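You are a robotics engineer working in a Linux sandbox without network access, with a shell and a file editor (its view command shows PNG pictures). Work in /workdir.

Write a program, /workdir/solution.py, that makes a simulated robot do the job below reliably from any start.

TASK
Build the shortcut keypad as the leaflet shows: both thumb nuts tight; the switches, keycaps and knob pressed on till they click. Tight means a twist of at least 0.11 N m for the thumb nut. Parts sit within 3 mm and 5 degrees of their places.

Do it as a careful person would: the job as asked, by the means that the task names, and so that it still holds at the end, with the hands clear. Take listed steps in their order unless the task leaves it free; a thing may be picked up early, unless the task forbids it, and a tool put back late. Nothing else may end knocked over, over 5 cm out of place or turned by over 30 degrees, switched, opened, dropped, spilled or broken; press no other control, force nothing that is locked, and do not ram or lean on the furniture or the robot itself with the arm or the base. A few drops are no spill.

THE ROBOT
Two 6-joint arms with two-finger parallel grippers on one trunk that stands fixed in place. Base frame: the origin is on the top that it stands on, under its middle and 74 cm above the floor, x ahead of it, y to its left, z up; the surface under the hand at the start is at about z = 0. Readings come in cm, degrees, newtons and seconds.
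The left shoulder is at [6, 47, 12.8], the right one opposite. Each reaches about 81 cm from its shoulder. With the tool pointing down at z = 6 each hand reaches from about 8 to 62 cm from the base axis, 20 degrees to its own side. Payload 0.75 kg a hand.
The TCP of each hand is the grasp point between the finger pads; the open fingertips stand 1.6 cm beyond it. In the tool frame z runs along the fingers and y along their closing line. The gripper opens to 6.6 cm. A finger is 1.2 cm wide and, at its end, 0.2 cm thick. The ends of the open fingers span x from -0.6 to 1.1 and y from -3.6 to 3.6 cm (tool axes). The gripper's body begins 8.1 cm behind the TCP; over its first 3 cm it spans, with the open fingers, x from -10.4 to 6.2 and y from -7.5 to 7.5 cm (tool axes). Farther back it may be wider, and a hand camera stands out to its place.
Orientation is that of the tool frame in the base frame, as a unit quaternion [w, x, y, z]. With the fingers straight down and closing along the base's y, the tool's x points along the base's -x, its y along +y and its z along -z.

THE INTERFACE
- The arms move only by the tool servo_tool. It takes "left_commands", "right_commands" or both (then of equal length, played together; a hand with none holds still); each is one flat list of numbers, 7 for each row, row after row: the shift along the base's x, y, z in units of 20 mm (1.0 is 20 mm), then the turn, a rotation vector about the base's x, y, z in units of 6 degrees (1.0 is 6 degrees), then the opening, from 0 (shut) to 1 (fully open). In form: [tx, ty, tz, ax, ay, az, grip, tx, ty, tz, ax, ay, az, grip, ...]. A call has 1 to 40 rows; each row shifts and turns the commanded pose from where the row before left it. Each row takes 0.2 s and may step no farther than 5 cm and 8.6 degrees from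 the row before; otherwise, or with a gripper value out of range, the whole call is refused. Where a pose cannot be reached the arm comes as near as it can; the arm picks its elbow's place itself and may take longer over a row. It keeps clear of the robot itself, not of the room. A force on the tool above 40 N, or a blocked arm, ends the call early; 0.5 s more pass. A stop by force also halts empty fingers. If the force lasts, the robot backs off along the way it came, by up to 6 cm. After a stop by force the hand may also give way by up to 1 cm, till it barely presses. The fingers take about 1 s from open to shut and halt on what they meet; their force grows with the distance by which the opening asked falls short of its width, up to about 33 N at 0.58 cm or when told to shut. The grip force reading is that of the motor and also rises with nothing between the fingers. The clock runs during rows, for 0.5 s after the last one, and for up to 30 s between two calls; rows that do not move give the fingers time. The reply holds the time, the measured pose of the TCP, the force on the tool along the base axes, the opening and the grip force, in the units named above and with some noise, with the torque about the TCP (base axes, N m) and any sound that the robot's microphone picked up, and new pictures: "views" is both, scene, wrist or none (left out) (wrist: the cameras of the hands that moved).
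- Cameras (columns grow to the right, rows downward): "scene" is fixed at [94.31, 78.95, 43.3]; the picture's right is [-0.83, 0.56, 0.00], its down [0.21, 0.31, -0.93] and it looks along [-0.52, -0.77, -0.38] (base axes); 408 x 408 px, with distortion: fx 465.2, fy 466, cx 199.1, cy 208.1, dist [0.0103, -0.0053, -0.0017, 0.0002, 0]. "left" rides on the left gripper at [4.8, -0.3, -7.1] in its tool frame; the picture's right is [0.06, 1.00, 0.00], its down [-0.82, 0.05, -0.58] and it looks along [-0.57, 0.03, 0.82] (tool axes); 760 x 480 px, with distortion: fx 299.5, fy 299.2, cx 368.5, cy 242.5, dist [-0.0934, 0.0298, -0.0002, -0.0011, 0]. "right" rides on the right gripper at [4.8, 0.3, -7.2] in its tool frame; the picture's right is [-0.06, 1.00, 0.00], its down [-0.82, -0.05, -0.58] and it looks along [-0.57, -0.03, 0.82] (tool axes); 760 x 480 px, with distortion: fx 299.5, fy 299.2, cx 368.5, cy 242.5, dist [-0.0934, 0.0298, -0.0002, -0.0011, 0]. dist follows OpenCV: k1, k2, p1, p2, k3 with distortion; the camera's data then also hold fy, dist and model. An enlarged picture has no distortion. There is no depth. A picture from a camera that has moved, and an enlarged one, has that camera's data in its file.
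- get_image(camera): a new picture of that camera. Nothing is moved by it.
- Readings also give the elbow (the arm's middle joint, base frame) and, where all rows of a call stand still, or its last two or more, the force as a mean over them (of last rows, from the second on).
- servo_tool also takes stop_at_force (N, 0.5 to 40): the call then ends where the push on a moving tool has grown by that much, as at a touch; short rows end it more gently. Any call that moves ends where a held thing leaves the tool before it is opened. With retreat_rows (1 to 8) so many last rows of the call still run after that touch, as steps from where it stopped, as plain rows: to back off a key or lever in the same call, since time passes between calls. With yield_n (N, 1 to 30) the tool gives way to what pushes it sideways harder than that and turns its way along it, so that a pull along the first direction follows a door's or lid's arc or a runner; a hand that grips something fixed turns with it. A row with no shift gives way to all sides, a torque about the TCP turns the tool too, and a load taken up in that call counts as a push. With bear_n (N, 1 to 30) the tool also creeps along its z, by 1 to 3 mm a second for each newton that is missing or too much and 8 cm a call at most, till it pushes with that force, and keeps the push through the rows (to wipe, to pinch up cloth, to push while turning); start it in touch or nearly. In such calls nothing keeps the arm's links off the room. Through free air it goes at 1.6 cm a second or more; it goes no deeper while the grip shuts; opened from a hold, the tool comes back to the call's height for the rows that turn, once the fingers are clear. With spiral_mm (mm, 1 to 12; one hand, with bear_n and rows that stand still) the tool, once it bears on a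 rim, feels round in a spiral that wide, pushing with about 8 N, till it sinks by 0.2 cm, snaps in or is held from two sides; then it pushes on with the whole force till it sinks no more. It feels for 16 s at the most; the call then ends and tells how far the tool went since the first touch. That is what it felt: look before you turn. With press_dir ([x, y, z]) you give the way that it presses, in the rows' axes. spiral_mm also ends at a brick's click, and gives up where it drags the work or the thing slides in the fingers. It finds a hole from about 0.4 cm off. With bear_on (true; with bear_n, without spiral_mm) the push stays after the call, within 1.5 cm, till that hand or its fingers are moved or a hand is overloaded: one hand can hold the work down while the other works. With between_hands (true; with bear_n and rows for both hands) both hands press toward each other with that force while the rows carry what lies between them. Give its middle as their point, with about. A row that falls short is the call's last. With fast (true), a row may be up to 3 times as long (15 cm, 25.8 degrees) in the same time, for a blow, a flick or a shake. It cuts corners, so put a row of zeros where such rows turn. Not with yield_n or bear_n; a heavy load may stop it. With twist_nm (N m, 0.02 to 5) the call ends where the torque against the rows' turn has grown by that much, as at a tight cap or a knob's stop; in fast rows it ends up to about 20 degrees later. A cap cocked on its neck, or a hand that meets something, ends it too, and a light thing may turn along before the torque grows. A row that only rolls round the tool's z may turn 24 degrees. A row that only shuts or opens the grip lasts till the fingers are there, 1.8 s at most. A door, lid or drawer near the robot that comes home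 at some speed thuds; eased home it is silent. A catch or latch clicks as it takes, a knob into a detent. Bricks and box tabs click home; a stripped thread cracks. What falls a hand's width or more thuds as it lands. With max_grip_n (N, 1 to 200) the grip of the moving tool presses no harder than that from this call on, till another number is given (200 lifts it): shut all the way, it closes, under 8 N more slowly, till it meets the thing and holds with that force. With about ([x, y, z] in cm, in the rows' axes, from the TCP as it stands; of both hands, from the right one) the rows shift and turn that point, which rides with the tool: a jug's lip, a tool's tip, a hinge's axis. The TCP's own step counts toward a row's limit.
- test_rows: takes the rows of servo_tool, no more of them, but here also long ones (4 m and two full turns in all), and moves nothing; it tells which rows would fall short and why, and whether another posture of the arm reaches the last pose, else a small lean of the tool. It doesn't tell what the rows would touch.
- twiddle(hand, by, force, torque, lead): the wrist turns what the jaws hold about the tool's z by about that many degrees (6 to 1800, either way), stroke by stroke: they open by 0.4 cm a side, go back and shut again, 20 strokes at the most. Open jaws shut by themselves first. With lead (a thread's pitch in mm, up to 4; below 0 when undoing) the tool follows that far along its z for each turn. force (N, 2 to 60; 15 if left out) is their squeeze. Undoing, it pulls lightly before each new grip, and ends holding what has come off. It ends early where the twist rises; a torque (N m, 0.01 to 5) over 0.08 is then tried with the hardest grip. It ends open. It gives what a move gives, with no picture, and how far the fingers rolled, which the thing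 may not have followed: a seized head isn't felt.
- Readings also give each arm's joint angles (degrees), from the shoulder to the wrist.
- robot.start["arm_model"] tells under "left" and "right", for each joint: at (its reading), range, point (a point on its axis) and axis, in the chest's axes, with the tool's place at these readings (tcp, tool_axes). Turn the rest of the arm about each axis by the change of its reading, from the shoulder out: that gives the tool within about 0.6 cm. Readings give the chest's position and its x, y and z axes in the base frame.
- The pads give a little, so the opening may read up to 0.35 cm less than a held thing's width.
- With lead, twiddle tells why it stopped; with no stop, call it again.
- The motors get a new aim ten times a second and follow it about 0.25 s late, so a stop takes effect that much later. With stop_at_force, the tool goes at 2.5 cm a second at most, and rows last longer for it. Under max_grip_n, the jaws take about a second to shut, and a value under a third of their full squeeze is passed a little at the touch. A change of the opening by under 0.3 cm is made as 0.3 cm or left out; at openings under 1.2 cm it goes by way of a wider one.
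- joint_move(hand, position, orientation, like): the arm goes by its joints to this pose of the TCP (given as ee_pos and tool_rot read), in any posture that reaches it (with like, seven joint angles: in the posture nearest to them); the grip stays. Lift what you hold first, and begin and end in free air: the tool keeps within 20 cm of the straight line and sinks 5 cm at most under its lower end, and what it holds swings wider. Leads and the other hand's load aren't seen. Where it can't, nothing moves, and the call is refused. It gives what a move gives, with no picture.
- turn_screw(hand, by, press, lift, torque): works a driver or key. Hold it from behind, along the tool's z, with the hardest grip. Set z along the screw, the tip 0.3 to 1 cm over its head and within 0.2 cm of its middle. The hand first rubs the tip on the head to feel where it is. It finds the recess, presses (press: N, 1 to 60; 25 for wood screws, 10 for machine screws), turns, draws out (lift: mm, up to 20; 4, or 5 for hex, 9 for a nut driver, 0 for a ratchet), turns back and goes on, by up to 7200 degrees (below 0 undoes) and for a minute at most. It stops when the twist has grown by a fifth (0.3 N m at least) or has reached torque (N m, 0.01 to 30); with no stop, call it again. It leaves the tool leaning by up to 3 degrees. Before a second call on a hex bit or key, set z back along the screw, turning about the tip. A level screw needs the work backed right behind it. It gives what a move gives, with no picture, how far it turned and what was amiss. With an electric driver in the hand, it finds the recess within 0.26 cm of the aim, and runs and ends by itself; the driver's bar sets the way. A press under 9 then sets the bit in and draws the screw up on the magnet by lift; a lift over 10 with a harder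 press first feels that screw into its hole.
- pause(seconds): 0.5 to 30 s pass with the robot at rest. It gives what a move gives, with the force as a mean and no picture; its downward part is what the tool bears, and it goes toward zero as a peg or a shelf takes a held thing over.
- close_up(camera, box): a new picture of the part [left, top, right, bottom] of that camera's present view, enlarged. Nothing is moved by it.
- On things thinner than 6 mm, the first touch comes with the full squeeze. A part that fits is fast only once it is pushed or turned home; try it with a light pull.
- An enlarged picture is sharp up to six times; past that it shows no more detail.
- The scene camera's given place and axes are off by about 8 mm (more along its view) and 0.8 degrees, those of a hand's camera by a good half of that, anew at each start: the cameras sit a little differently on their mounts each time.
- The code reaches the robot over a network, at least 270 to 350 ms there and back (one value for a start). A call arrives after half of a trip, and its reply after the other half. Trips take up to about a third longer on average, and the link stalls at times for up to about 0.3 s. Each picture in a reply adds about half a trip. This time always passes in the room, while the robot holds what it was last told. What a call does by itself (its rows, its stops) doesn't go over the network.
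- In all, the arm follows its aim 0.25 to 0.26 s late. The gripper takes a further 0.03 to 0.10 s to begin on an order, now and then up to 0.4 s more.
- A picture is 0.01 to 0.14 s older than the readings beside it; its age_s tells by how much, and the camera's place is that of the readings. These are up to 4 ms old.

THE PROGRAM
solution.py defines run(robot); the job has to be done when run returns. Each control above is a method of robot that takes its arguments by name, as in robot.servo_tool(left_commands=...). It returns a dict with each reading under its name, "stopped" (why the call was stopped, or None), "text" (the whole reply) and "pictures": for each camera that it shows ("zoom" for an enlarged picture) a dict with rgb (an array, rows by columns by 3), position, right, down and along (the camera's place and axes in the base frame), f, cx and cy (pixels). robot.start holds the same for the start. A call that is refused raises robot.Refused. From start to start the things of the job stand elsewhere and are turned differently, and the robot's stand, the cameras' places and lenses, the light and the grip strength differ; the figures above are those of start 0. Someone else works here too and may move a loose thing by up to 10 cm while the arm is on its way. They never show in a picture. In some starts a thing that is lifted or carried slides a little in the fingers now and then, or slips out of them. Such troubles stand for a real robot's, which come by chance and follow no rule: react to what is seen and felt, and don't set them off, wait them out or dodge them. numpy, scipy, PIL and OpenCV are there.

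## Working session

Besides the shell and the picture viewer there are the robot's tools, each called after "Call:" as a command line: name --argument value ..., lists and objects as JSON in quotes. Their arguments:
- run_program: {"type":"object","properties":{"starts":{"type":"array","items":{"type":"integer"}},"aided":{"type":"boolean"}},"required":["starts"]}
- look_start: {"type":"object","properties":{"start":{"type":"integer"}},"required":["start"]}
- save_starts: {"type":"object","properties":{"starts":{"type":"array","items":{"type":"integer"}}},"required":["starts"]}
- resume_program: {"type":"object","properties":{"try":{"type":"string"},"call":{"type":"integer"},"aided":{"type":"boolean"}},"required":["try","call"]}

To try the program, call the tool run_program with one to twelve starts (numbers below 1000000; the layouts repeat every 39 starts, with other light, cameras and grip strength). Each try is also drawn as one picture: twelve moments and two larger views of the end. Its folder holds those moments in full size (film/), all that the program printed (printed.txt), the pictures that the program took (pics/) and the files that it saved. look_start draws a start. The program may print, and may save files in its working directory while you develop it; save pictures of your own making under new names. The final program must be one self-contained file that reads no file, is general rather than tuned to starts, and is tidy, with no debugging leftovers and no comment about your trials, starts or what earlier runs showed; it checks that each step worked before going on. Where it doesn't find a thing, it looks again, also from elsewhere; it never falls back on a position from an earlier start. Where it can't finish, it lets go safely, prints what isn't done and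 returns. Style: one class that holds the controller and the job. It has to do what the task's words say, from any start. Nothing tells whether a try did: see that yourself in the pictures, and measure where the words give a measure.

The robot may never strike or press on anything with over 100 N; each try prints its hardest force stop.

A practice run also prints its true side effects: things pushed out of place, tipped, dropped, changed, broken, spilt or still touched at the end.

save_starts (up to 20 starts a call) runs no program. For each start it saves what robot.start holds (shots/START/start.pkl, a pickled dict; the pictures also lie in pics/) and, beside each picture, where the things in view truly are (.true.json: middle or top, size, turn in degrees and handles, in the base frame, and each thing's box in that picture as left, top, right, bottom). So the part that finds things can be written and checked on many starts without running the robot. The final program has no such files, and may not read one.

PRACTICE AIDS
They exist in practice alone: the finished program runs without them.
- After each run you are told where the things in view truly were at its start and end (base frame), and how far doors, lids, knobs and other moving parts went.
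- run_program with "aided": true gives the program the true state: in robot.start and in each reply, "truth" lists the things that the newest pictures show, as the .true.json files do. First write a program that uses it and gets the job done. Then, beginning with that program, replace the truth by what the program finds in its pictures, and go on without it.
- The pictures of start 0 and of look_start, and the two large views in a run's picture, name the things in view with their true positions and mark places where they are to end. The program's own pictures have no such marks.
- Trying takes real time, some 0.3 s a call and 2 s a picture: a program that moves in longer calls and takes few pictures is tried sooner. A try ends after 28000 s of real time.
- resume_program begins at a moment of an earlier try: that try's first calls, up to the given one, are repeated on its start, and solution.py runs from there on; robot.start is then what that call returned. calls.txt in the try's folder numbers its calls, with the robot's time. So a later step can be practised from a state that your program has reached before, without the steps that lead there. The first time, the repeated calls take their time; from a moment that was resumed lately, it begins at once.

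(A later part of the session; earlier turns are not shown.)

View /workdir/dev/m.png

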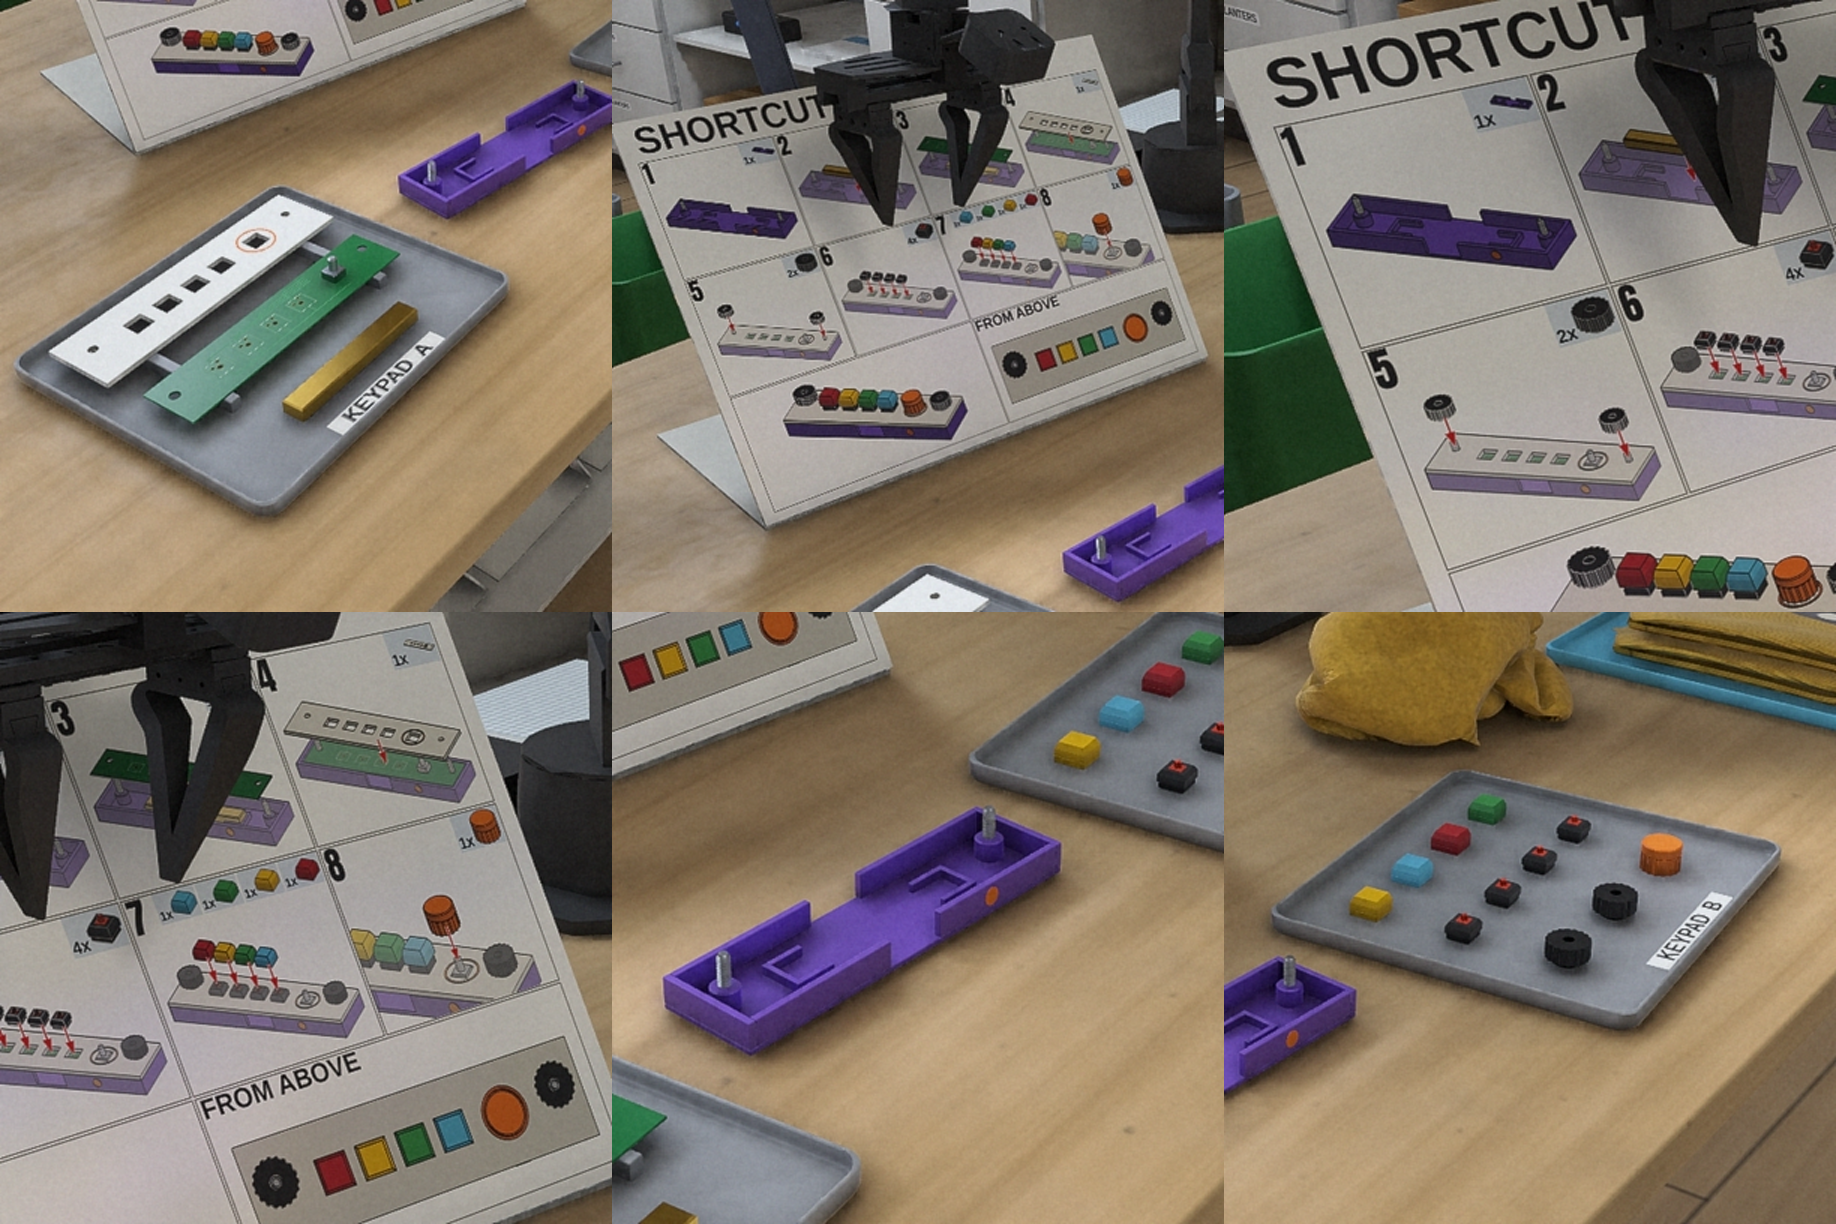

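```bash
cd /workdir
cat > solution.py <<'E'
import numpy as np, pickle
from scipy.spatial.transform import Rotation as Ro
DOWN=np.diag([-1.,1,-1])
def rz(a): return Ro.from_euler('z',a,degrees=True).as_matrix()
class X:
    def __init__(s,robot):
        s.r=robot; s.last=robot.start; s.log=[]
        s.cmd={h:s.pose(h) for h in('left','right')}; s.grip={'left':1,'right':1}
    def pose(s,h):
        q=s.last[h+'_tool_rot']
        return np.array(s.last[h+'_ee_pos']),Ro.from_quat([q[1],q[2],q[3],q[0]]).as_matrix()
    def move(s,h,p,R=None,grip=None,views='none',n=None,**kw):
        p0,R0=s.cmd[h]; p=np.array(p,float); R=R0 if R is None else R
        if grip is not None: s.grip[h]=grip
        d=p-p0; w=Ro.from_matrix(R@R0.T).as_rotvec(degrees=True)
        n=n or int(max(1,np.ceil(np.linalg.norm(d)/2.5),np.ceil(np.linalg.norm(w)/8)))
        row=list(d/n/2)+list(w/n/6)+[s.grip[h]]
        s.last=s.r.servo_tool(**{h+'_commands':[float(v) for v in row]*n},views=views,**kw)
        s.cmd[h]=(p,R)
        pm,Rm=s.pose(h)
        print(h,'t',s.last['t'],'cmd',p.round(2),'err',(pm-p).round(2),Ro.from_matrix(Rm@R.T).as_rotvec(degrees=True).round(1),'F',s.last[h+'_contact_force'],'M',s.last[h+'_moment'],s.last[h+'_joint angles'],s.last['stopped'])
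        s.log.append({k:v for k,v in s.last.items() if k!='pictures'})
def run(robot):
    s=X(robot)
    h='right'
    s.move(h,[40,-10,21],DOWN)
    print(s.last['text'])
    s.move(h,[42,-20,14],DOWN,views='wrist')
    for i in range(3): s.move(h,[42,-20,14])
    s.move(h,[47,-20,12],rz(103)@DOWN,views='wrist')
    s.move(h,[47,-20,12],rz(13)@DOWN)
    s.move(h,[47,-20,12],rz(-77)@DOWN,views='wrist')
    s.move(h,[50,-20,7],rz(-77)@DOWN,views='both')
    p=np.array([50,-20,7.])
    for ax in range(3):
        for d in [.1]*6+[-.1]*8+[.2]:
            p[ax]+=d; s.move(h,p)
    s.move(h,[50,-20,7],grip=0)
    s.move(h,[50,-20,7],n=4,views='wrist')
    h='left'
    s.move(h,[42,30,25],DOWN)
    s.move(h,[48,32,12],rz(10)@DOWN,views='wrist')
    s.move(h,[52,32,5],rz(10)@DOWN,views='wrist')
    s.r.close_up(camera='left',box=[260,100,500,300])
    s.move(h,[52,32,8],rz(-80)@DOWN,views='both')
    pickle.dump(s.log,open('log.pkl','wb'))
E
```

```text
(no output)
```

Call:
run_program --starts '[0]' --aided true

```text
start 0: the program ran to its end; ended at 83 s after 61 calls; force stops 0; side effects: none; picture: runs/004_start0/film.png
truly, at the start (base frame, cm): keypad case middle [48.9, 7.2, 1.6], turned 65.0 degrees; brass weight middle [56.2, -17.9, 0.9], turned 103.0 degrees; keypad board middle [50.3, -19.2, 2.0], turned 103.0 degrees; switch plate middle [43.3, -20.8, 1.5], turned 103.0 degrees; thumb nut middle [60.2, 27.7, 1.1], turned 100.0 degrees; thumb nut middle [59.0, 34.1, 1.1], turned 100.0 degrees; key switch middle [54.4, 26.1, 1.2], turned 100.0 degrees; key switch middle [53.4, 31.0, 1.2], turned 100.0 degrees; key switch middle [52.5, 35.9, 1.2], turned 100.0 degrees; key switch middle [51.6, 40.9, 1.2], turned 100.0 degrees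; red keycap middle [46.8, 34.9, 1.0], turned 100.0 degrees; yellow keycap middle [48.7, 25.0, 1.0], turned 100.0 degrees; green keycap middle [45.9, 39.8, 1.0], turned 100.0 degrees; blue keycap middle [47.7, 30.0, 1.0], turned 100.0 degrees; volume knob middle [57.7, 41.0, 1.3], turned 100.0 degrees; leaflet middle [22.0, 9.6, 13.3], turned 92.0 degrees
truly, at the end (base frame, cm): keypad case middle [48.9, 7.2, 1.6], turned 65.0 degrees; brass weight middle [56.2, -17.9, 0.9], turned 103.0 degrees; keypad board middle [50.3, -19.2, 2.0], turned 103.0 degrees; switch plate middle [43.3, -20.8, 1.5], turned 103.0 degrees; thumb nut middle [60.2, 27.7, 1.1], turned 100.0 degrees; thumb nut middle [59.0, 34.1, 1.1], turned 100.0 degrees; key switch middle [54.4, 26.1, 1.2], turned 100.0 degrees; key switch middle [53.4, 31.0, 1.2], turned 100.0 degrees; key switch middle [52.5, 35.9, 1.2], turned 100.0 degrees; key switch middle [51.6, 40.9, 1.2], turned 100.0 degrees; red keycap middle [46.8, 34.9, 1.0], turned 100.0 degrees; yellow keycap middle [48.7, 25.0, 1.0], turned 100.0 degrees; green keycap middle [45.9, 39.8, 1.0], turned 100.0 degrees; blue keycap middle [47.7, 30.0, 1.0], turned 100.0 degrees; volume knob middle [57.7, 41.0, 1.3], turned 100.0 degrees; keypad board tray middle [49.6, -19.4, 0.7], turned 103.0 degrees
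[31.9, 35.6, 0.0, 67.6, -1.2, 78.1, 109.0] None
right t 59.5 cmd [ 50.  -20.    7.5] err [-0.39 -0.28 -0.45] [-1.6  0.2  0.2] F [-5.7, -3.6, -3.1] M [0.05, -0.14, 0.04] [31.9, 35.5, 0.0, 67.4, -1.2, 78.1, 109.0] None
right t 60.6 cmd [ 50.  -20.    7.4] err [-0.38 -0.27 -0.32] [-1.6  0.2  0.2] F [0.9, 0.4, -0.3] M [-0.15, 0.16, 0.03] [31.9, 35.5, 0.0, 67.4, -1.2, 78.1, 109.0] None
right t 61.7 cmd [ 50.  -20.    7.3] err [-0.36 -0.26 -0.21] [-1.5  0.2  0.2] F [1.1, 1.3, 0.4] M [-0.09, 0.18, 0.01] [31.9, 35.5, 0.0, 67.4, -1.2, 78.0, 109.0] None
right t 62.8 cmd [ 50.  -20.    7.2] err [-0.27 -0.21 -0.1 ] [-1.5 -0.   0.2] F [2.4, 1.3, 1.3] M [-0.15, 0.19, -0.02] [31.9, 35.5, 0.0, 67.4, -1.2, 77.8, 109.0] None
right t 63.9 cmd [ 50.  -20.    7.1] err [-0.27 -0.21  0.  ] [-1.5 -0.   0.2] F [2.0, 1.5, 0.8] M [-0.12, 0.16, 0.01] [32.0, 35.5, 0.0, 67.4, -1.2, 77.8, 109.0] None
right t 65.0 cmd [ 50. -20.   7.] err [-0.23 -0.18  0.09] [-1.3 -0.1  0.2] F [4.3, 2.4, 1.7] M [-0.15, 0.22, 0.01] [32.0, 35.5, 0.0, 67.4, -1.2, 77.6, 109.0] None
right t 66.1 cmd [ 50.  -20.    6.9] err [-0.24 -0.18  0.17] [-1.3 -0.1  0.2] F [3.8, 3.3, 1.1] M [-0.13, 0.17, 0.01] [32.0, 35.5, 0.0, 67.5, -1.2, 77.6, 109.0] None
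right t 67.1 cmd [ 50.  -20.    6.8] err [-0.23 -0.17  0.12] [-1.3 -0.3  0.2] F [6.1, 3.3, 1.5] M [-0.11, 0.21, 0.01] [32.0, 35.5, 0.0, 67.7, -1.2, 77.2, 109.0] None
right t 68.2 cmd [ 50. -20.   7.] err [-0.24 -0.18 -0.1 ] [-1.3 -0.3  0.2] F [1.1, 1.3, 0.7] M [0.0, -0.07, 0.01] [32.0, 35.5, 0.0, 67.8, -1.2, 77.1, 109.0] None
right t 70.3 cmd [ 50. -20.   7.] err [-0.24 -0.19 -0.13] [-1.3 -0.3  0.2] F [5.3, 3.0, 1.1] M [-0.13, 0.08, -0.02] [31.9, 35.5, 0.0, 67.9, -1.2, 77.1, 109.0] None
right t 72.0 cmd [ 50. -20.   7.] err [-0.27 -0.21 -0.16] [-1.3 -0.1  0.2] F [3.6, 3.5, 0.2] M [-0.07, 0.1, -0.01] [31.9, 35.5, 0.0, 67.9, -1.2, 77.1, 109.0] None
left t 74.2 cmd [42. 30. 25.] err [-0.44  0.04 -0.11] [ 0.1  0.3 -0.2] F [-7.8, 3.6, -3.7] M [0.17, 0.23, 0.03] [25.5, 7.2, 0.0, 76.9, 0.1, 96.2, 25.3] None
left t 76.2 cmd [48. 32. 12.] err [-0.21  0.01  0.37] [-0.2 -0.4 -0.4] F [1.9, -1.9, 3.8] M [0.14, 0.2, -0.03] [19.7, 18.3, 0.0, 85.4, 0.1, 75.9, 29.2] None
left t 78.1 cmd [52. 32.  5.] err [-0.75  0.12 -0.18] [ 0.1  0.5 -0. ] F [-9.8, 3.0, 0.2] M [0.13, 0.21, -0.03] [18.2, 29.4, 0.0, 82.5, 0.1, 68.5, 28.0] None
left t 82.1 cmd [52. 32.  8.] err [-0.49  0.17 -1.28] [-0.1  2.2  0.2] F [-4.0, 0.5, -3.4] M [-0.11, -0.21, 0.07] [17.8, 29.7, 0.0, 78.2, 0.7, 74.2, -62.4] None
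```

```bash
cd /workdir; head -62 runs/004_start0/printed.txt | cut -c1-210; ls runs/004_start0 runs/004_start0/pics
```

```text
right t 1.9 cmd [ 40. -10.  21.] err [-0.1   0.16 -0.94] [-0.9  0.9  0. ] F [-2.1, -2.3, -4.6] M [0.01, -0.07, -0.04] [47.6, 32.7, 0.0, 47.3, 0.1, 101.3, 47.5] None
t: 1.9
left_ee_pos: [29.07, 30.08, 30.13]
left_tool_rot: [-0.003, 0.0, 1.0, 0.003]
left_contact_force: [1.2, -0.9, 2.7]
left_moment: [0.08, 0.17, 0.0]
left_opening: 6.61
left_finger_force: 0.1
left_joint angles: [36.2, -12.1, 0.0, 89.2, 0.1, 103.4, 36.1]
left_elbow: [5.61, 47.3, 43.41]
right_ee_pos: [39.9, -9.84, 20.06]
right_tool_rot: [-0.008, 0.0, 1.0, -0.008]
right_contact_force: [-2.1, -2.3, -4.6]
right_moment: [0.01, -0.07, -0.04]
right_opening: 6.61
right_finger_force: 0.0
right_joint angles: [47.6, 32.7, 0.0, 47.3, 0.1, 101.3, 47.5]
right_elbow: [20.31, -31.31, 34.81]
right joints allow a turn about the tool's z of: [120.0, -220.0]
chest position: [-0.01, -0.0, 12.82]
chest axes: [[1.0, 0.0, 0.0], [0.0, 1.0, 0.0], [0.0, 0.0, 1.0]]
right t 3.8 cmd [ 42. -20.  14.] err [-0.13  0.02 -0.53] [-0.5  1.1  0.1] F [10.1, 7.9, 1.5] M [-0.2, 0.11, 0.03] [36.9, 20.0, 0.0, 80.7, 0.3, 80.6, 36.6] None
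right t 5.1 cmd [ 42. -20.  14.] err [-0.14 -0.02 -0.57] [-0.5  1.1  0.1] F [9.3, 7.4, 0.5] M [-0.2, 0.1, 0.03] [36.8, 19.9, 0.0, 80.9, 0.3, 80.4, 36.6] None
right t 6.2 cmd [ 42. -20.  14.] err [-0.15 -0.03 -0.57] [-0.5  1.1  0.1] F [9.0, 7.4, 0.1] M [-0.16, 0.1, 0.01] [36.8, 19.9, 0.0, 80.9, 0.3, 80.4, 36.6] None
right t 7.2 cmd [ 42. -20.  14.] err [-0.14 -0.06 -0.61] [-0.5  1.1  0.1] F [10.3, 8.0, 1.2] M [-0.15, 0.11, -0.02] [36.8, 19.8, 0.0, 81.0, 0.3, 80.3, 36.6] None
right t 10.6 cmd [ 47. -20.  12.] err [-0.38 -0.05  0.59] [-0.2  2.2 -0.1] F [-10.3, -7.2, -1.4] M [0.16, -0.08, -0.03] [33.2, 28.7, 0.0, 68.4, 1.0, 84.8, -69.9] None
right t 14.1 cmd [ 47. -20.  12.] err [-0.03 -0.24 -0.37] [0.1 1.2 0.1] F [7.9, 5.9, 1.6] M [-0.03, 0.22, 0.01] [32.8, 28.7, 0.0, 70.3, 0.8, 82.0, 19.6] None
right t 17.4 cmd [ 47. -20.  12.] err [-0.22 -0.31 -0.6 ] [-1.8  0.4  0.2] F [3.5, 2.6, -0.6] M [-0.01, 0.15, 0.01] [33.7, 28.6, 0.0, 70.8, -1.2, 81.9, 110.6] None
right t 19.1 cmd [ 50. -20.   7.] err [-0.72 -0.3   0.49] [-1.3 -0.5  0.2] F [-10.4, -6.2, -1.2] M [-0.06, 0.2, -0.05] [32.2, 34.1, 0.0, 69.1, -1.2, 77.1, 109.2] None
right t 20.5 cmd [ 50.1 -20.    7. ] err [-0.55 -0.16  0.48] [-0.9 -0.8  0.2] F [-10.7, -6.3, -0.8] M [0.12, -0.1, 0.0] [32.1, 34.5, 0.0, 68.4, -1.2, 77.0, 109.2] None
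right t 21.6 cmd [ 50.2 -20.    7. ] err [-0.52 -0.14  0.5 ] [-1.  -0.8  0.2] F [-11.4, -5.6, -1.2] M [0.16, -0.17, -0.01] [32.1, 34.7, 0.0, 68.0, -1.2, 77.1, 109.1] None
right t 22.7 cmd [ 50.3 -20.    7. ] err [-0.54 -0.12  0.54] [-0.9 -0.8  0.2] F [-12.1, -7.6, -1.3] M [0.15, -0.15, 0.01] [32.0, 34.9, 0.0, 67.6, -1.2, 77.3, 109.1] None
right t 23.8 cmd [ 50.4 -20.    7. ] err [-0.51 -0.15  0.52] [-0.9 -0.8  0.2] F [-11.4, -6.4, -2.0] M [0.18, -0.2, -0.02] [31.9, 35.0, 0.0, 67.4, -1.2, 77.4, 109.0] None
right t 24.9 cmd [ 50.5 -20.    7. ] err [-0.48 -0.1   0.48] [-0.9 -0.8  0.2] F [-11.6, -6.6, -0.3] M [0.15, -0.19, -0.04] [31.9, 35.3, 0.0, 67.0, -1.2, 77.5, 109.0] None
right t 25.9 cmd [ 50.6 -20.    7. ] err [-0.45 -0.09  0.55] [-1.  -0.8  0.2] F [-12.0, -6.9, -2.2] M [0.17, -0.14, -0.03] [31.8, 35.6, 0.0, 66.4, -1.2, 77.8, 108.9] None
right t 27.0 cmd [ 50.5 -20.    7. ] err [-0.33 -0.09  0.55] [-1.  -0.8  0.2] F [-6.7, -4.6, -0.3] M [0.06, 0.0, 0.0] [31.8, 35.6, 0.0, 66.3, -1.2, 77.9, 108.9] None
right t 28.1 cmd [ 50.4 -20.    7. ] err [-0.23 -0.09  0.54] [-1.  -0.8  0.2] F [1.9, 1.5, 3.3] M [-0.05, 0.14, 0.05] [31.8, 35.6, 0.0, 66.3, -1.2, 77.8, 108.9] None
right t 29.2 cmd [ 50.3 -20.    7. ] err [-0.27 -0.18  0.26] [-1.1 -0.6  0.2] F [5.4, 4.3, 3.0] M [-0.11, 0.2, 0.04] [31.8, 35.6, 0.0, 66.9, -1.2, 77.6, 108.9] None
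right t 30.2 cmd [ 50.2 -20.    7. ] err [-0.27 -0.23  0.1 ] [-1.3 -0.3  0.2] F [6.2, 3.9, 2.8] M [-0.1, 0.21, 0.04] [31.8, 35.6, 0.0, 67.2, -1.2, 77.5, 108.9] None
right t 31.3 cmd [ 50.1 -20.    7. ] err [-0.24 -0.28  0.01] [-1.3 -0.1  0.2] F [6.5, 3.5, 1.9] M [-0.12, 0.19, 0.03] [31.8, 35.6, 0.0, 67.4, -1.2, 77.5, 108.9] None
right t 32.4 cmd [ 50. -20.   7.] err [-0.23 -0.31 -0.16] [-1.5 -0.   0.1] F [7.2, 5.0, 1.1] M [-0.09, 0.19, 0.0] [31.9, 35.6, 0.0, 67.7, -1.2, 77.3, 109.0] None
right t 33.4 cmd [ 49.9 -20.    7. ] err [-0.14 -0.3  -0.16] [-1.5 -0.   0.1] F [5.7, 3.3, 1.5] M [-0.14, 0.1, 0.02] [31.9, 35.6, 0.0, 67.7, -1.2, 77.3, 109.0] None
right t 34.5 cmd [ 49.8 -20.    7. ] err [-0.14 -0.36 -0.29] [-1.5  0.2  0.1] F [8.1, 4.5, 0.8] M [-0.16, 0.16, -0.02] [31.9, 35.6, 0.0, 68.0, -1.2, 77.3, 109.0] None
right t 35.6 cmd [ 50. -20.   7.] err [-0.35 -0.36 -0.29] [-1.5  0.2  0.2] F [-2.4, -1.9, -0.8] M [0.02, -0.05, 0.04] [31.9, 35.6, 0.0, 68.0, -1.2, 77.3, 109.0] None
right t 36.6 cmd [ 50.  -19.9   7. ] err [-0.33 -0.44 -0.26] [-1.6  0.1  0.2] F [-4.3, -3.0, -1.5] M [-0.01, -0.07, 0.02] [31.9, 35.6, 0.0, 67.9, -1.2, 77.3, 109.0] None
right t 37.7 cmd [ 50.  -19.8   7. ] err [-0.24 -0.42 -0.08] [-1.4 -0.1  0.2] F [-7.8, -5.8, -2.9] M [0.07, -0.22, 0.01] [31.9, 35.6, 0.0, 67.6, -1.2, 77.4, 109.0] None
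right t 38.8 cmd [ 50.  -19.7   7. ] err [-0.29 -0.43 -0.06] [-1.4 -0.2  0.2] F [-7.4, -5.4, -1.7] M [0.04, -0.17, -0.01] [32.0, 35.6, 0.0, 67.5, -1.2, 77.4, 109.1] None
right t 39.9 cmd [ 50.  -19.6   7. ] err [-0.27 -0.38  0.11] [-1.3 -0.3  0.1] F [-9.1, -6.4, -3.5] M [0.1, -0.23, 0.04] [32.1, 35.6, 0.0, 67.2, -1.2, 77.6, 109.2] None
right t 40.9 cmd [ 50.  -19.5   7. ] err [-0.29 -0.43  0.12] [-1.3 -0.3  0.1] F [-8.0, -5.6, -1.1] M [0.02, -0.12, 0.03] [32.2, 35.6, 0.0, 67.2, -1.2, 77.7, 109.3] None
right t 42.0 cmd [ 50.  -19.4   7. ] err [-0.32 -0.43  0.12] [-1.3 -0.3  0.1] F [-7.8, -6.1, -2.0] M [0.05, -0.12, 0.03] [32.3, 35.6, 0.0, 67.1, -1.2, 77.7, 109.4] None
right t 43.1 cmd [ 50.  -19.5   7. ] err [-0.31 -0.31  0.15] [-1.2 -0.4  0.1] F [-9.2, -6.8, -1.5] M [0.09, -0.15, 0.01] [32.4, 35.6, 0.0, 67.0, -1.2, 77.7, 109.4] None
right t 44.2 cmd [ 50.  -19.6   7. ] err [-0.3  -0.21  0.15] [-1.2 -0.4  0.1] F [1.1, 0.4, 1.3] M [-0.08, 0.05, 0.01] [32.4, 35.7, 0.0, 67.0, -1.2, 77.7, 109.4] None
right t 45.3 cmd [ 50.  -19.7   7. ] err [-0.31 -0.12  0.14] [-1.2 -0.4  0.2] F [-0.2, 0.1, 0.0] M [-0.04, 0.05, 0.02] [32.3, 35.7, 0.0, 67.0, -1.2, 77.7, 109.4] None
right t 46.4 cmd [ 50.  -19.8   7. ] err [-0.31 -0.05  0.11] [-1.3 -0.3  0.2] F [5.7, 5.1, 3.1] M [-0.1, 0.16, -0.02] [32.3, 35.7, 0.0, 67.1, -1.2, 77.7, 109.3] None
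right t 47.5 cmd [ 50.  -19.9   7. ] err [-0.25 -0.06  0.1 ] [-1.3 -0.3  0.2] F [2.7, 2.0, 1.6] M [-0.07, 0.05, -0.01] [32.2, 35.6, 0.0, 67.1, -1.2, 77.6, 109.2] None
right t 48.6 cmd [ 50. -20.   7.] err [-0.28  0.01  0.06] [-1.3 -0.1  0.2] F [5.5, 3.1, 1.5] M [-0.14, 0.12, -0.01] [32.2, 35.6, 0.0, 67.2, -1.2, 77.6, 109.2] None
right t 49.7 cmd [ 50.  -20.1   7. ] err [-0.31 -0.11 -0.08] [-1.5 -0.   0.2] F [7.5, 5.9, 1.2] M [-0.11, 0.18, -0.04] [32.0, 35.6, 0.0, 67.5, -1.2, 77.6, 109.0] None
right t 50.8 cmd [ 50.  -20.2   7. ] err [-0.37 -0.06 -0.25] [-1.5  0.2  0.2] F [7.6, 4.6, 1.4] M [-0.13, 0.2, -0.02] [32.0, 35.6, 0.0, 67.9, -1.2, 77.4, 109.0] None
right t 51.8 cmd [ 50. -20.   7.] err [-0.37 -0.27 -0.25] [-1.5  0.2  0.2] F [-0.1, 0.3, -1.1] M [-0.01, -0.04, 0.01] [32.0, 35.6, 0.0, 67.9, -1.2, 77.4, 109.0] None
right t 52.9 cmd [ 50.  -20.    7.1] err [-0.36 -0.27 -0.34] [-1.5  0.2  0.2] F [0.0, 0.2, -1.2] M [0.0, -0.07, -0.01] [32.0, 35.6, 0.0, 67.9, -1.2, 77.4, 109.0] None
right t 54.0 cmd [ 50.  -20.    7.2] err [-0.36 -0.27 -0.43] [-1.5 -0.   0.2] F [-0.3, 0.3, -1.1] M [0.1, -0.17, 0.0] [31.9, 35.6, 0.0, 67.9, -1.2, 77.4, 109.0] None
right t 55.0 cmd [ 50.  -20.    7.3] err [-0.39 -0.29 -0.51] [-1.6  0.1  0.2] F [-0.6, -1.2, -2.2] M [0.12, -0.21, -0.02] [31.9, 35.6, 0.0, 67.9, -1.2, 77.5, 109.0] None
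runs/004_start0:
calls.txt
film
film.png
log.pkl
pics
printed.txt
solution.py

runs/004_start0/pics:
000_left.json
000_left.png
000_right.json
000_right.png
000_scene.json
000_scene.png
002_right.json
002_right.png
007_right.json
007_right.png
010_right.json
010_right.png
012_right.json
012_right.png
012_scene.json
012_scene.png
068_right.json
068_right.png
071_left.json
071_left.png
072_left.json
072_left.png
073_zoom.json
073_zoom.png
074_left.json
074_left.png
074_scene.json
074_scene.png
```

View /workdir/runs/004_start0/film.png

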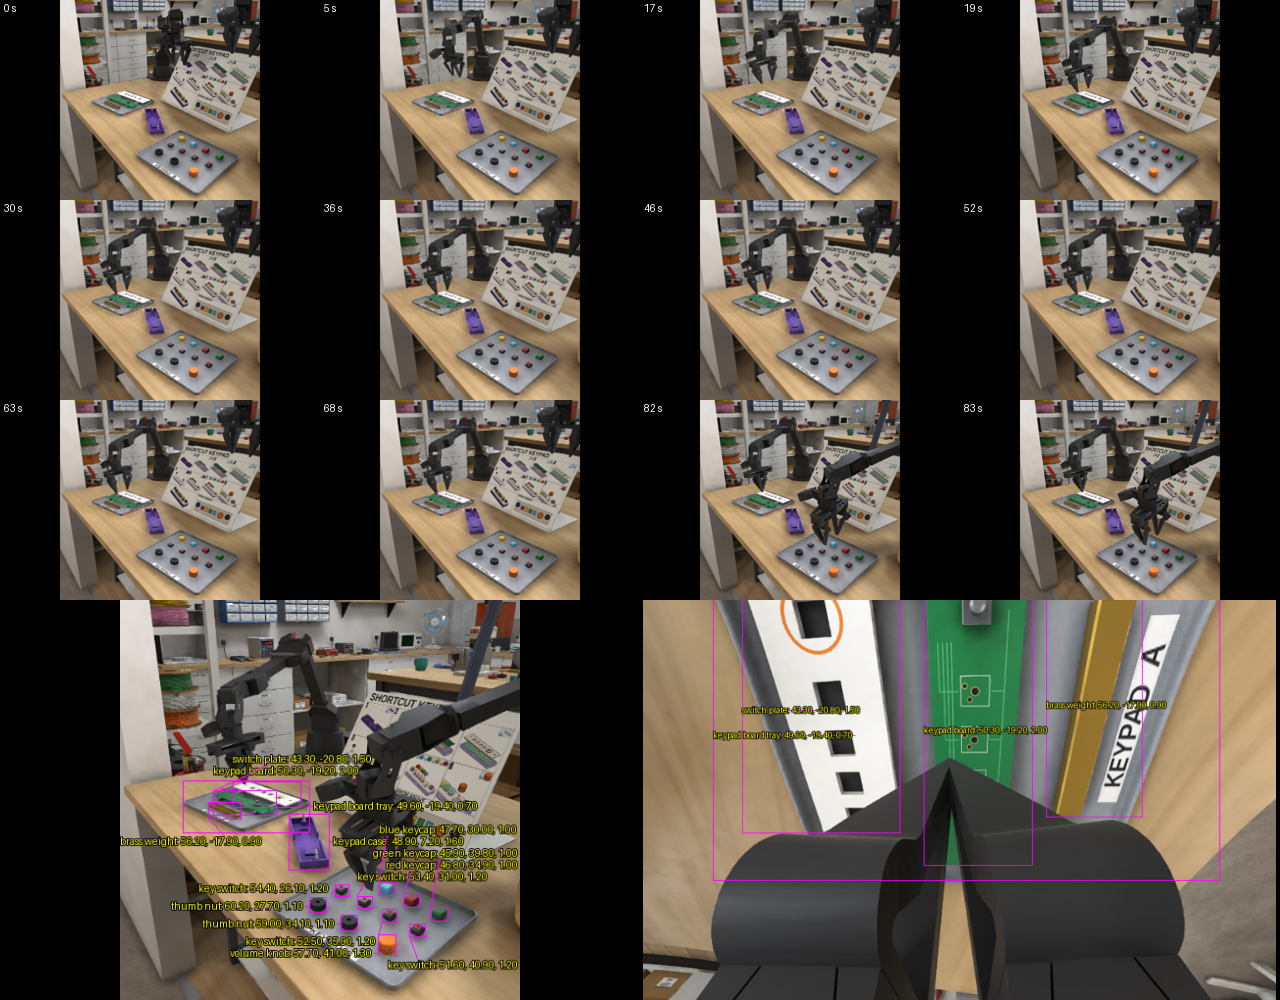

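```bash
cd /workdir; cat > dev/grid.py <<'E'
import sys,cv2,numpy as np,glob
# usage: grid.py cols scale files...
cols=int(sys.argv[1]); sc=float(sys.argv[2]); fs=sys.argv[3:]
ims=[cv2.imread(f) for f in fs]
ims=[cv2.resize(i,None,fx=sc,fy=sc,interpolation=cv2.INTER_AREA if sc<1 else cv2.INTER_CUBIC) for i in ims]
H=max(i.shape[0] for i in ims);W=max(i.shape[1] for i in ims)
M=np.zeros((H*((len(ims)+cols-1)//cols),W*cols,3),np.uint8)
for k,i in enumerate(ims):
    cv2.putText(i,fs[k].split('/')[-1][:-4],(4,14),0,0.5,(255,255,0),1)
    M[k//cols*H:k//cols*H+i.shape[0],k%cols*W:k%cols*W+i.shape[1]]=i
cv2.imwrite('/workdir/dev/m.png',M)
E
cd runs/004_start0/pics; python3 /workdir/dev/grid.py 2 1 002_right.png 007_right.png 010_right.png 012_right.png 071_left.png 072_left.png 073_zoom.png 074_left.png; cat 073_zoom.json 072_left.json
```

```text
{"position": [46.79, 31.0, 11.9], "right": [-0.2298, 0.9732, 0.0025], "down": [0.7997, 0.1874, 0.5703], "along": [0.5546, 0.1331, -0.8214], "f": 693.2, "cx": 351.0, "cy": 342.6, "age_s": 0.032}{"position": [46.71, 30.99, 11.93], "right": [-0.23, 0.9732, 0.0027], "down": [0.8001, 0.1874, 0.5699], "along": [0.5541, 0.1332, -0.8217], "f": 299.5, "cx": 368.5, "cy": 242.5, "fy": 299.2, "dist": [-0.0934, 0.0298, -0.0002, -0.0011, 0], "model": "radial", "age_s": 0.024}
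```

View /workdir/dev/m.png

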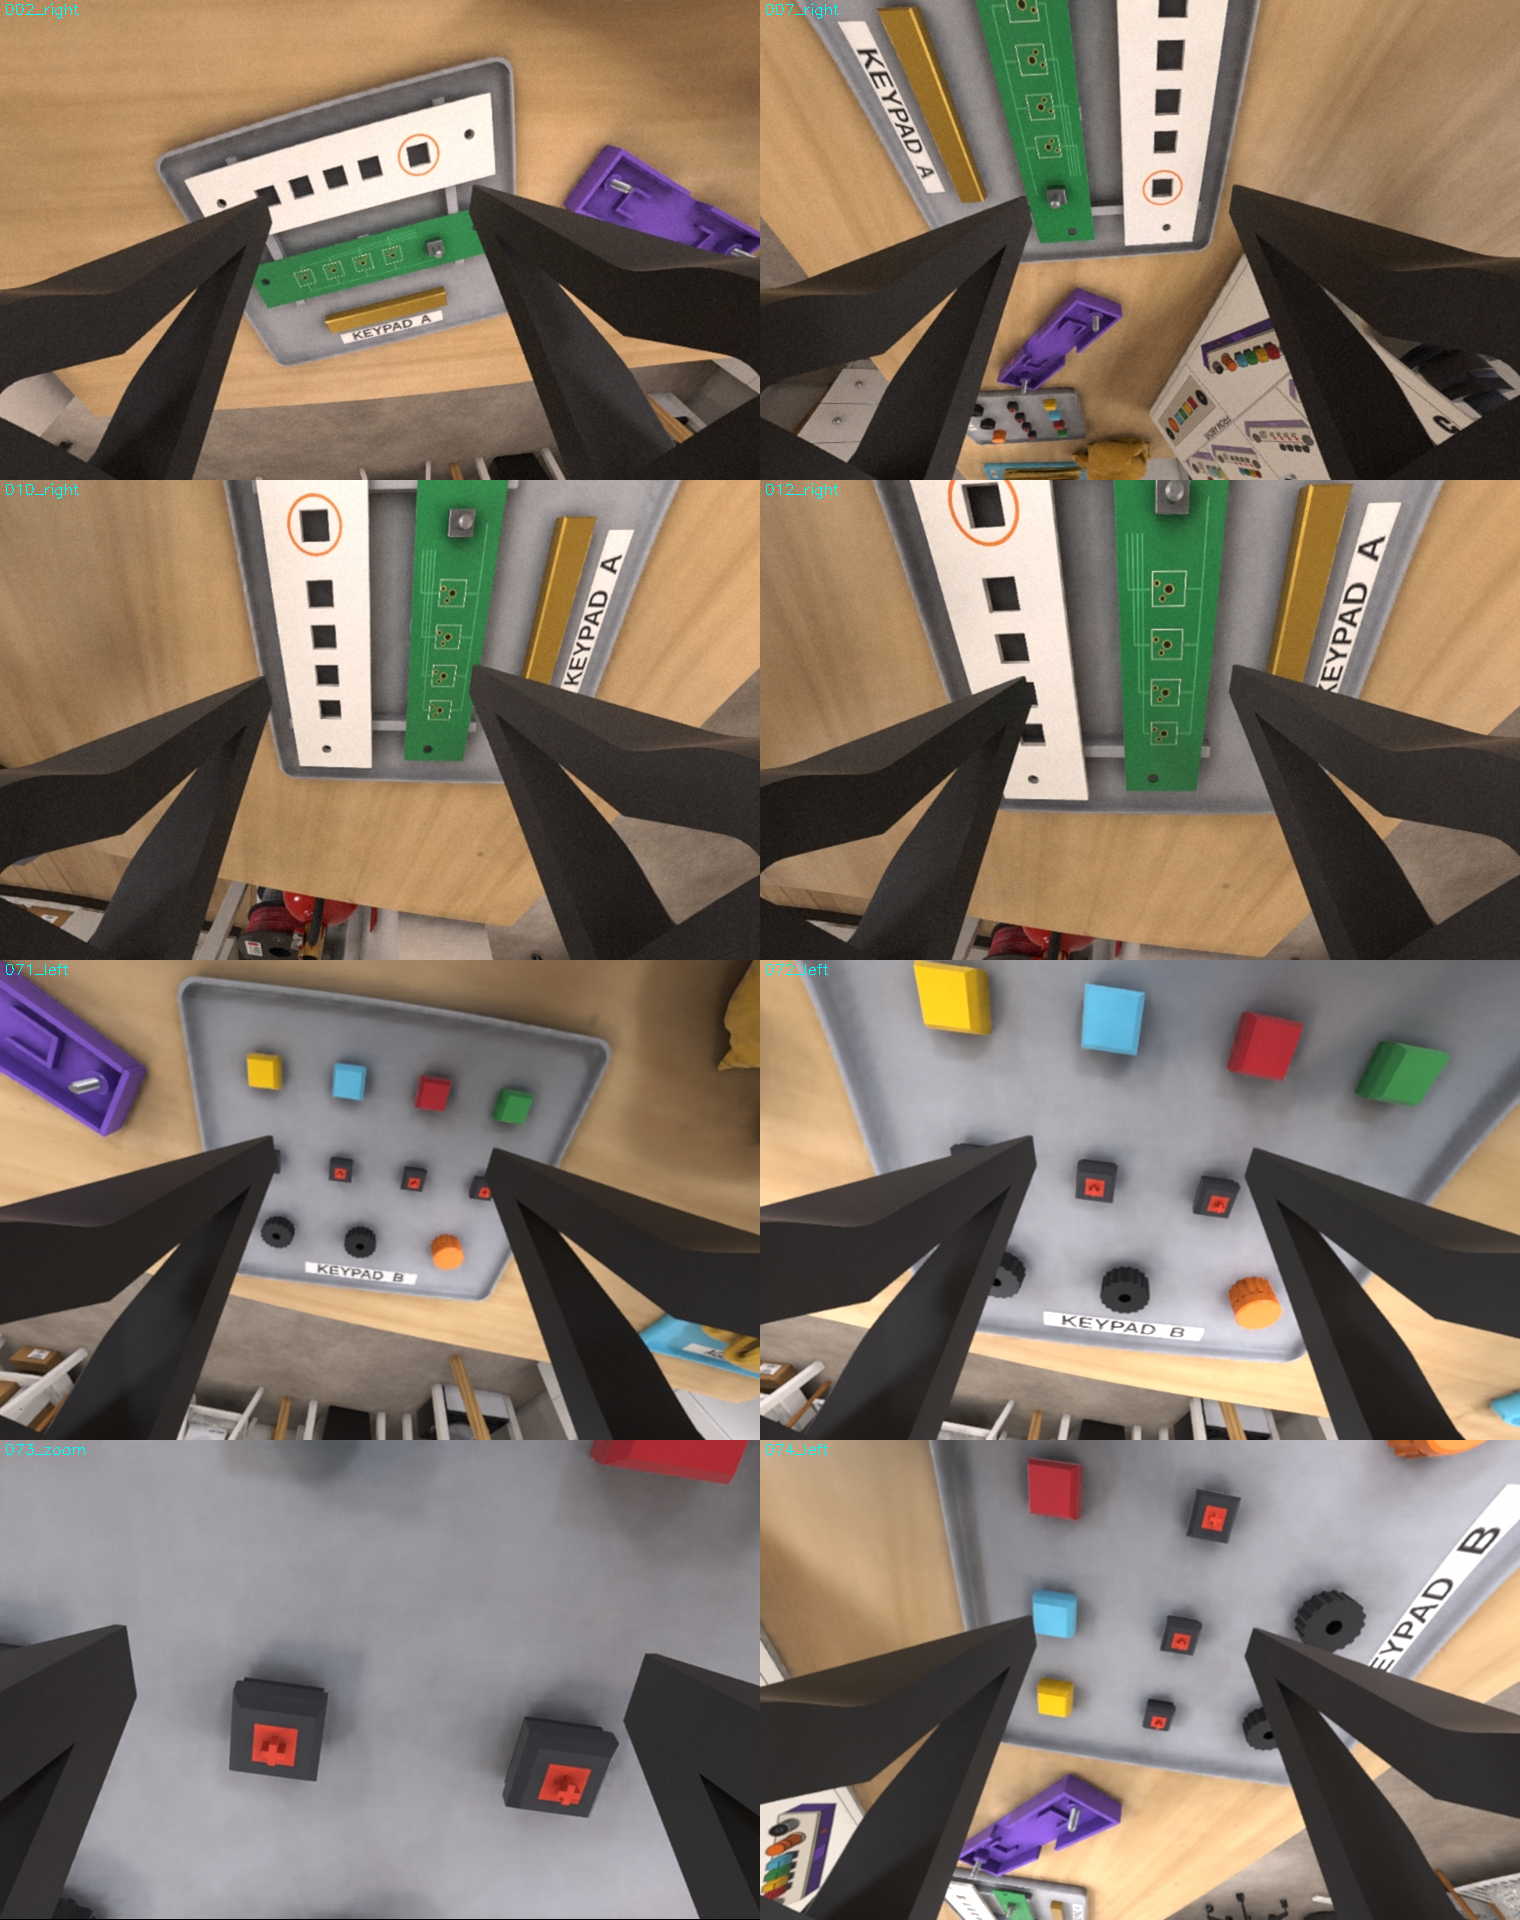

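```bash
cd /workdir; cat > dev/kin.py <<'E'
import numpy as np, pickle
from scipy.spatial.transform import Rotation as Ro
def fk(m,q,chest=np.array([0,0,12.82])):
    R=np.eye(3);t=np.zeros(3)
    for a,p,qi,q0 in zip(m['axis'],m['point'],q,m['at']):
        a=np.array(a);p=np.array(p)
        if not a.any(): continue
        r=Ro.from_rotvec(a/np.linalg.norm(a)*(qi-q0),degrees=True).as_matrix()
        t=t+R@(p-r@p);R=R@r
    return R@np.array(m['tcp'])+t+chest,R@np.array(m['tool_axes']).T
if __name__=='__main__':
    st=pickle.load(open('shots/0/start.pkl','rb'))
    log=pickle.load(open('runs/004_start0/log.pkl','rb'))
    for l in log[:10]+log[-4:]:
        for h in ['left','right']:
            p,R=fk(st['arm_model'][h],l[h+'_joint angles'])
            q=l[h+'_tool_rot'];Rm=Ro.from_quat([q[1],q[2],q[3],q[0]]).as_matrix()
            print(h,(p-l[h+'_ee_pos']).round(2),Ro.from_matrix(R@Rm.T).as_rotvec(degrees=True).round(2),end=' ')
        print()
    print(log[-1].keys())
    np.set_printoptions(precision=3,suppress=True)
    for s in [0,1,2,3,7]:
      st=pickle.load(open(f'shots/{s}/start.pkl','rb'))
      for h in ['left','right']:
        m=st['arm_model'][h]
        # points at zero config
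        R=np.eye(3);t=np.zeros(3);out=[]
        for a,p,q0 in zip(m['axis'],m['point'],m['at']):
            a=np.array(a);p=np.array(p)
            if not a.any(): continue
            out.append((R@p+t,R@a))
            r=Ro.from_rotvec(a/np.linalg.norm(a)*(-q0),degrees=True).as_matrix()
            t=t+R@(p-r@p);R=R@r
        if s<2: print(h,out,R@np.array(m['tcp'])+t,R@np.array(m['tool_axes']).T)
        print(st['chest position'],st['pictures'][h]['f'],st['pictures'][h]['dist'])
E
python3 dev/kin.py; cat runs/004_start0/calls.txt | head -5
```

```text
left [0.   0.01 0.  ] [-0.13  0.07 -0.07] right [0.01 0.02 0.04] [ 0.03 -0.02  0.07] 
left [0.   0.01 0.02] [-0.13  0.07 -0.07] right [-0.04  0.01 -0.02] [-0.08  0.02  0.09] 
left [0.   0.01 0.02] [-0.13  0.07 -0.07] right [ 0.   -0.02 -0.01] [-0.02 -0.06 -0.02] 
left [0.02 0.03 0.02] [-0.05  0.01 -0.05] right [ 0.01 -0.01 -0.01] [-0.02 -0.06 -0.02] 
left [0.02 0.03 0.03] [-0.05  0.01 -0.05] right [-0.    0.01  0.06] [ 0.04 -0.14 -0.02] 
left [ 0.03  0.03 -0.01] [0.06 0.01 0.07] right [-0.04  0.03  0.03] [ 0.01 -0.04  0.03] 
left [ 0.03  0.03 -0.01] [0.06 0.01 0.07] right [-0.   -0.03 -0.01] [ 0.04  0.06 -0.07] 
left [ 0.03  0.03 -0.01] [0.06 0.01 0.07] right [-0.   -0.01  0.05] [ 0.    0.04 -0.  ] 
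left [0.01 0.04 0.04] [ 0.01 -0.07  0.07] right [-0.03  0.04  0.02] [ 0.06  0.08 -0.01] 
left [0.01 0.04 0.04] [ 0.01 -0.07  0.17] right [ 0.02 -0.    0.03] [-0.09  0.03 -0.12] 
left [ 0.   -0.03  0.07] [-0.08 -0.08  0.07] right [ 0.02 -0.05 -0.01] [-0.01 -0.06 -0.11] 
left [-0.02  0.01 -0.  ] [-0.02 -0.03 -0.07] right [ 0.02 -0.04  0.  ] [-0.01 -0.06 -0.11] 
left [-0.02 -0.02  0.06] [-0.03 -0.11 -0.1 ] right [ 0.04 -0.02  0.09] [ 0.04 -0.15 -0.11] 
left [-0.01 -0.04  0.04] [ 0.06  0.   -0.17] right [ 0.02 -0.    0.08] [ 0.04 -0.03 -0.13] 
dict_keys(['stopped', 'text', 't', 'left_ee_pos', 'left_tool_rot', 'left_contact_force', 'left_moment', 'left_opening', 'left_finger_force', 'left_joint angles', 'left_elbow', 'right_ee_pos', 'right_tool_rot', 'right_contact_force', 'right_moment', 'right_opening', 'right_finger_force', 'right_joint angles', 'right_elbow', "left joints allow a turn about the tool's z of", 'chest position', 'chest axes', 'truth'])
left [(array([ 6. , 47. , -4.8]), array([ 0.,  0., -1.])), (array([ 6., 47.,  0.]), array([-0.,  1.,  0.])), (array([11.954, 47.   , 30.008]), array([-0.,  1.,  0.])), (array([11.96 , 46.996, 50.012]), array([ 0.,  0., -1.])), (array([11.956, 46.999, 60.005]), array([-0.,  1.,  0.])), (array([11.951, 46.994, 70.475]), array([ 0.,  0., -1.]))] [11.937 47.002 79.975] [[ 1.     0.001 -0.001]
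 [-0.001  1.    -0.   ]
 [ 0.001  0.     1.   ]]
[-0.01, -0.0, 12.82] 299.5 [-0.093  0.03  -0.    -0.001  0.   ]
right [(array([  6. , -47. ,  -4.8]), array([0., 0., 1.])), (array([  6., -47.,   0.]), array([0., 1., 0.])), (array([ 11.954, -47.001,  30.009]), array([ 0.,  1., -0.])), (array([ 11.954, -46.996,  50.003]), array([-0.,  0.,  1.])), (array([ 11.956, -46.996,  60.006]), array([ 0.,  1., -0.])), (array([ 11.965, -46.996,  70.478]), array([-0.,  0.,  1.]))] [ 11.953 -46.988  79.979] [[ 1.    -0.001 -0.001]
 [ 0.001  1.     0.   ]
 [ 0.001 -0.     1.   ]]
[-0.01, -0.0, 12.82] 299.5 [-0.093  0.03  -0.    -0.001  0.   ]
left [(array([ 6. , 47. , -4.8]), array([ 0.,  0., -1.])), (array([ 6., 47.,  0.]), array([-0.,  1.,  0.])), (array([11.96 , 47.004, 30.   ]), array([-0.,  1.,  0.])), (array([11.956, 47.002, 49.997]), array([-0.,  0., -1.])), (array([11.965, 47.004, 59.999]), array([0., 1., 0.])), (array([11.963, 46.998, 70.47 ]), array([-0.,  0., -1.]))] [11.965 46.999 79.97 ] [[ 1.     0.001 -0.001]
 [-0.001  1.    -0.   ]
 [ 0.001  0.     1.   ]]
[-0.0, 0.02, 12.79] 299.5 [-0.093  0.03  -0.    -0.001  0.   ]
right [(array([  6. , -47. ,  -4.8]), array([0., 0., 1.])), (array([  6., -47.,   0.]), array([0., 1., 0.])), (array([ 11.953, -47.002,  30.002]), array([ 0.,  1., -0.])), (array([ 11.953, -47.004,  50.006]), array([ 0., -0.,  1.])), (array([ 11.957, -46.997,  60.001]), array([0., 1., 0.])), (array([ 11.958, -47.005,  70.472]), array([ 0., -0.,  1.]))] [ 11.951 -46.998  79.973] [[ 1.    -0.001 -0.001]
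 [ 0.001  1.    -0.   ]
 [ 0.001  0.     1.   ]]
[-0.0, 0.02, 12.79] 299.5 [-0.093  0.03  -0.    -0.001  0.   ]
[-0.01, 0.0, 12.79] 299.5 [-0.093  0.03  -0.    -0.001  0.   ]
[-0.01, 0.0, 12.79] 299.5 [-0.093  0.03  -0.    -0.001  0.   ]
[-0.0, 0.0, 12.8] 299.5 [-0.093  0.03  -0.    -0.001  0.   ]
[-0.0, 0.0, 12.8] 299.5 [-0.093  0.03  -0.    -0.001  0.   ]
[0.01, -0.01, 12.8] 299.5 [-0.093  0.03  -0.    -0.001  0.   ]
[0.01, -0.01, 12.8] 299.5 [-0.093  0.03  -0.    -0.001  0.   ]
1 1.9 s servo_tool
2 3.8 s servo_tool
3 5.1 s servo_tool
4 6.2 s servo_tool
5 7.2 s servo_tool
```

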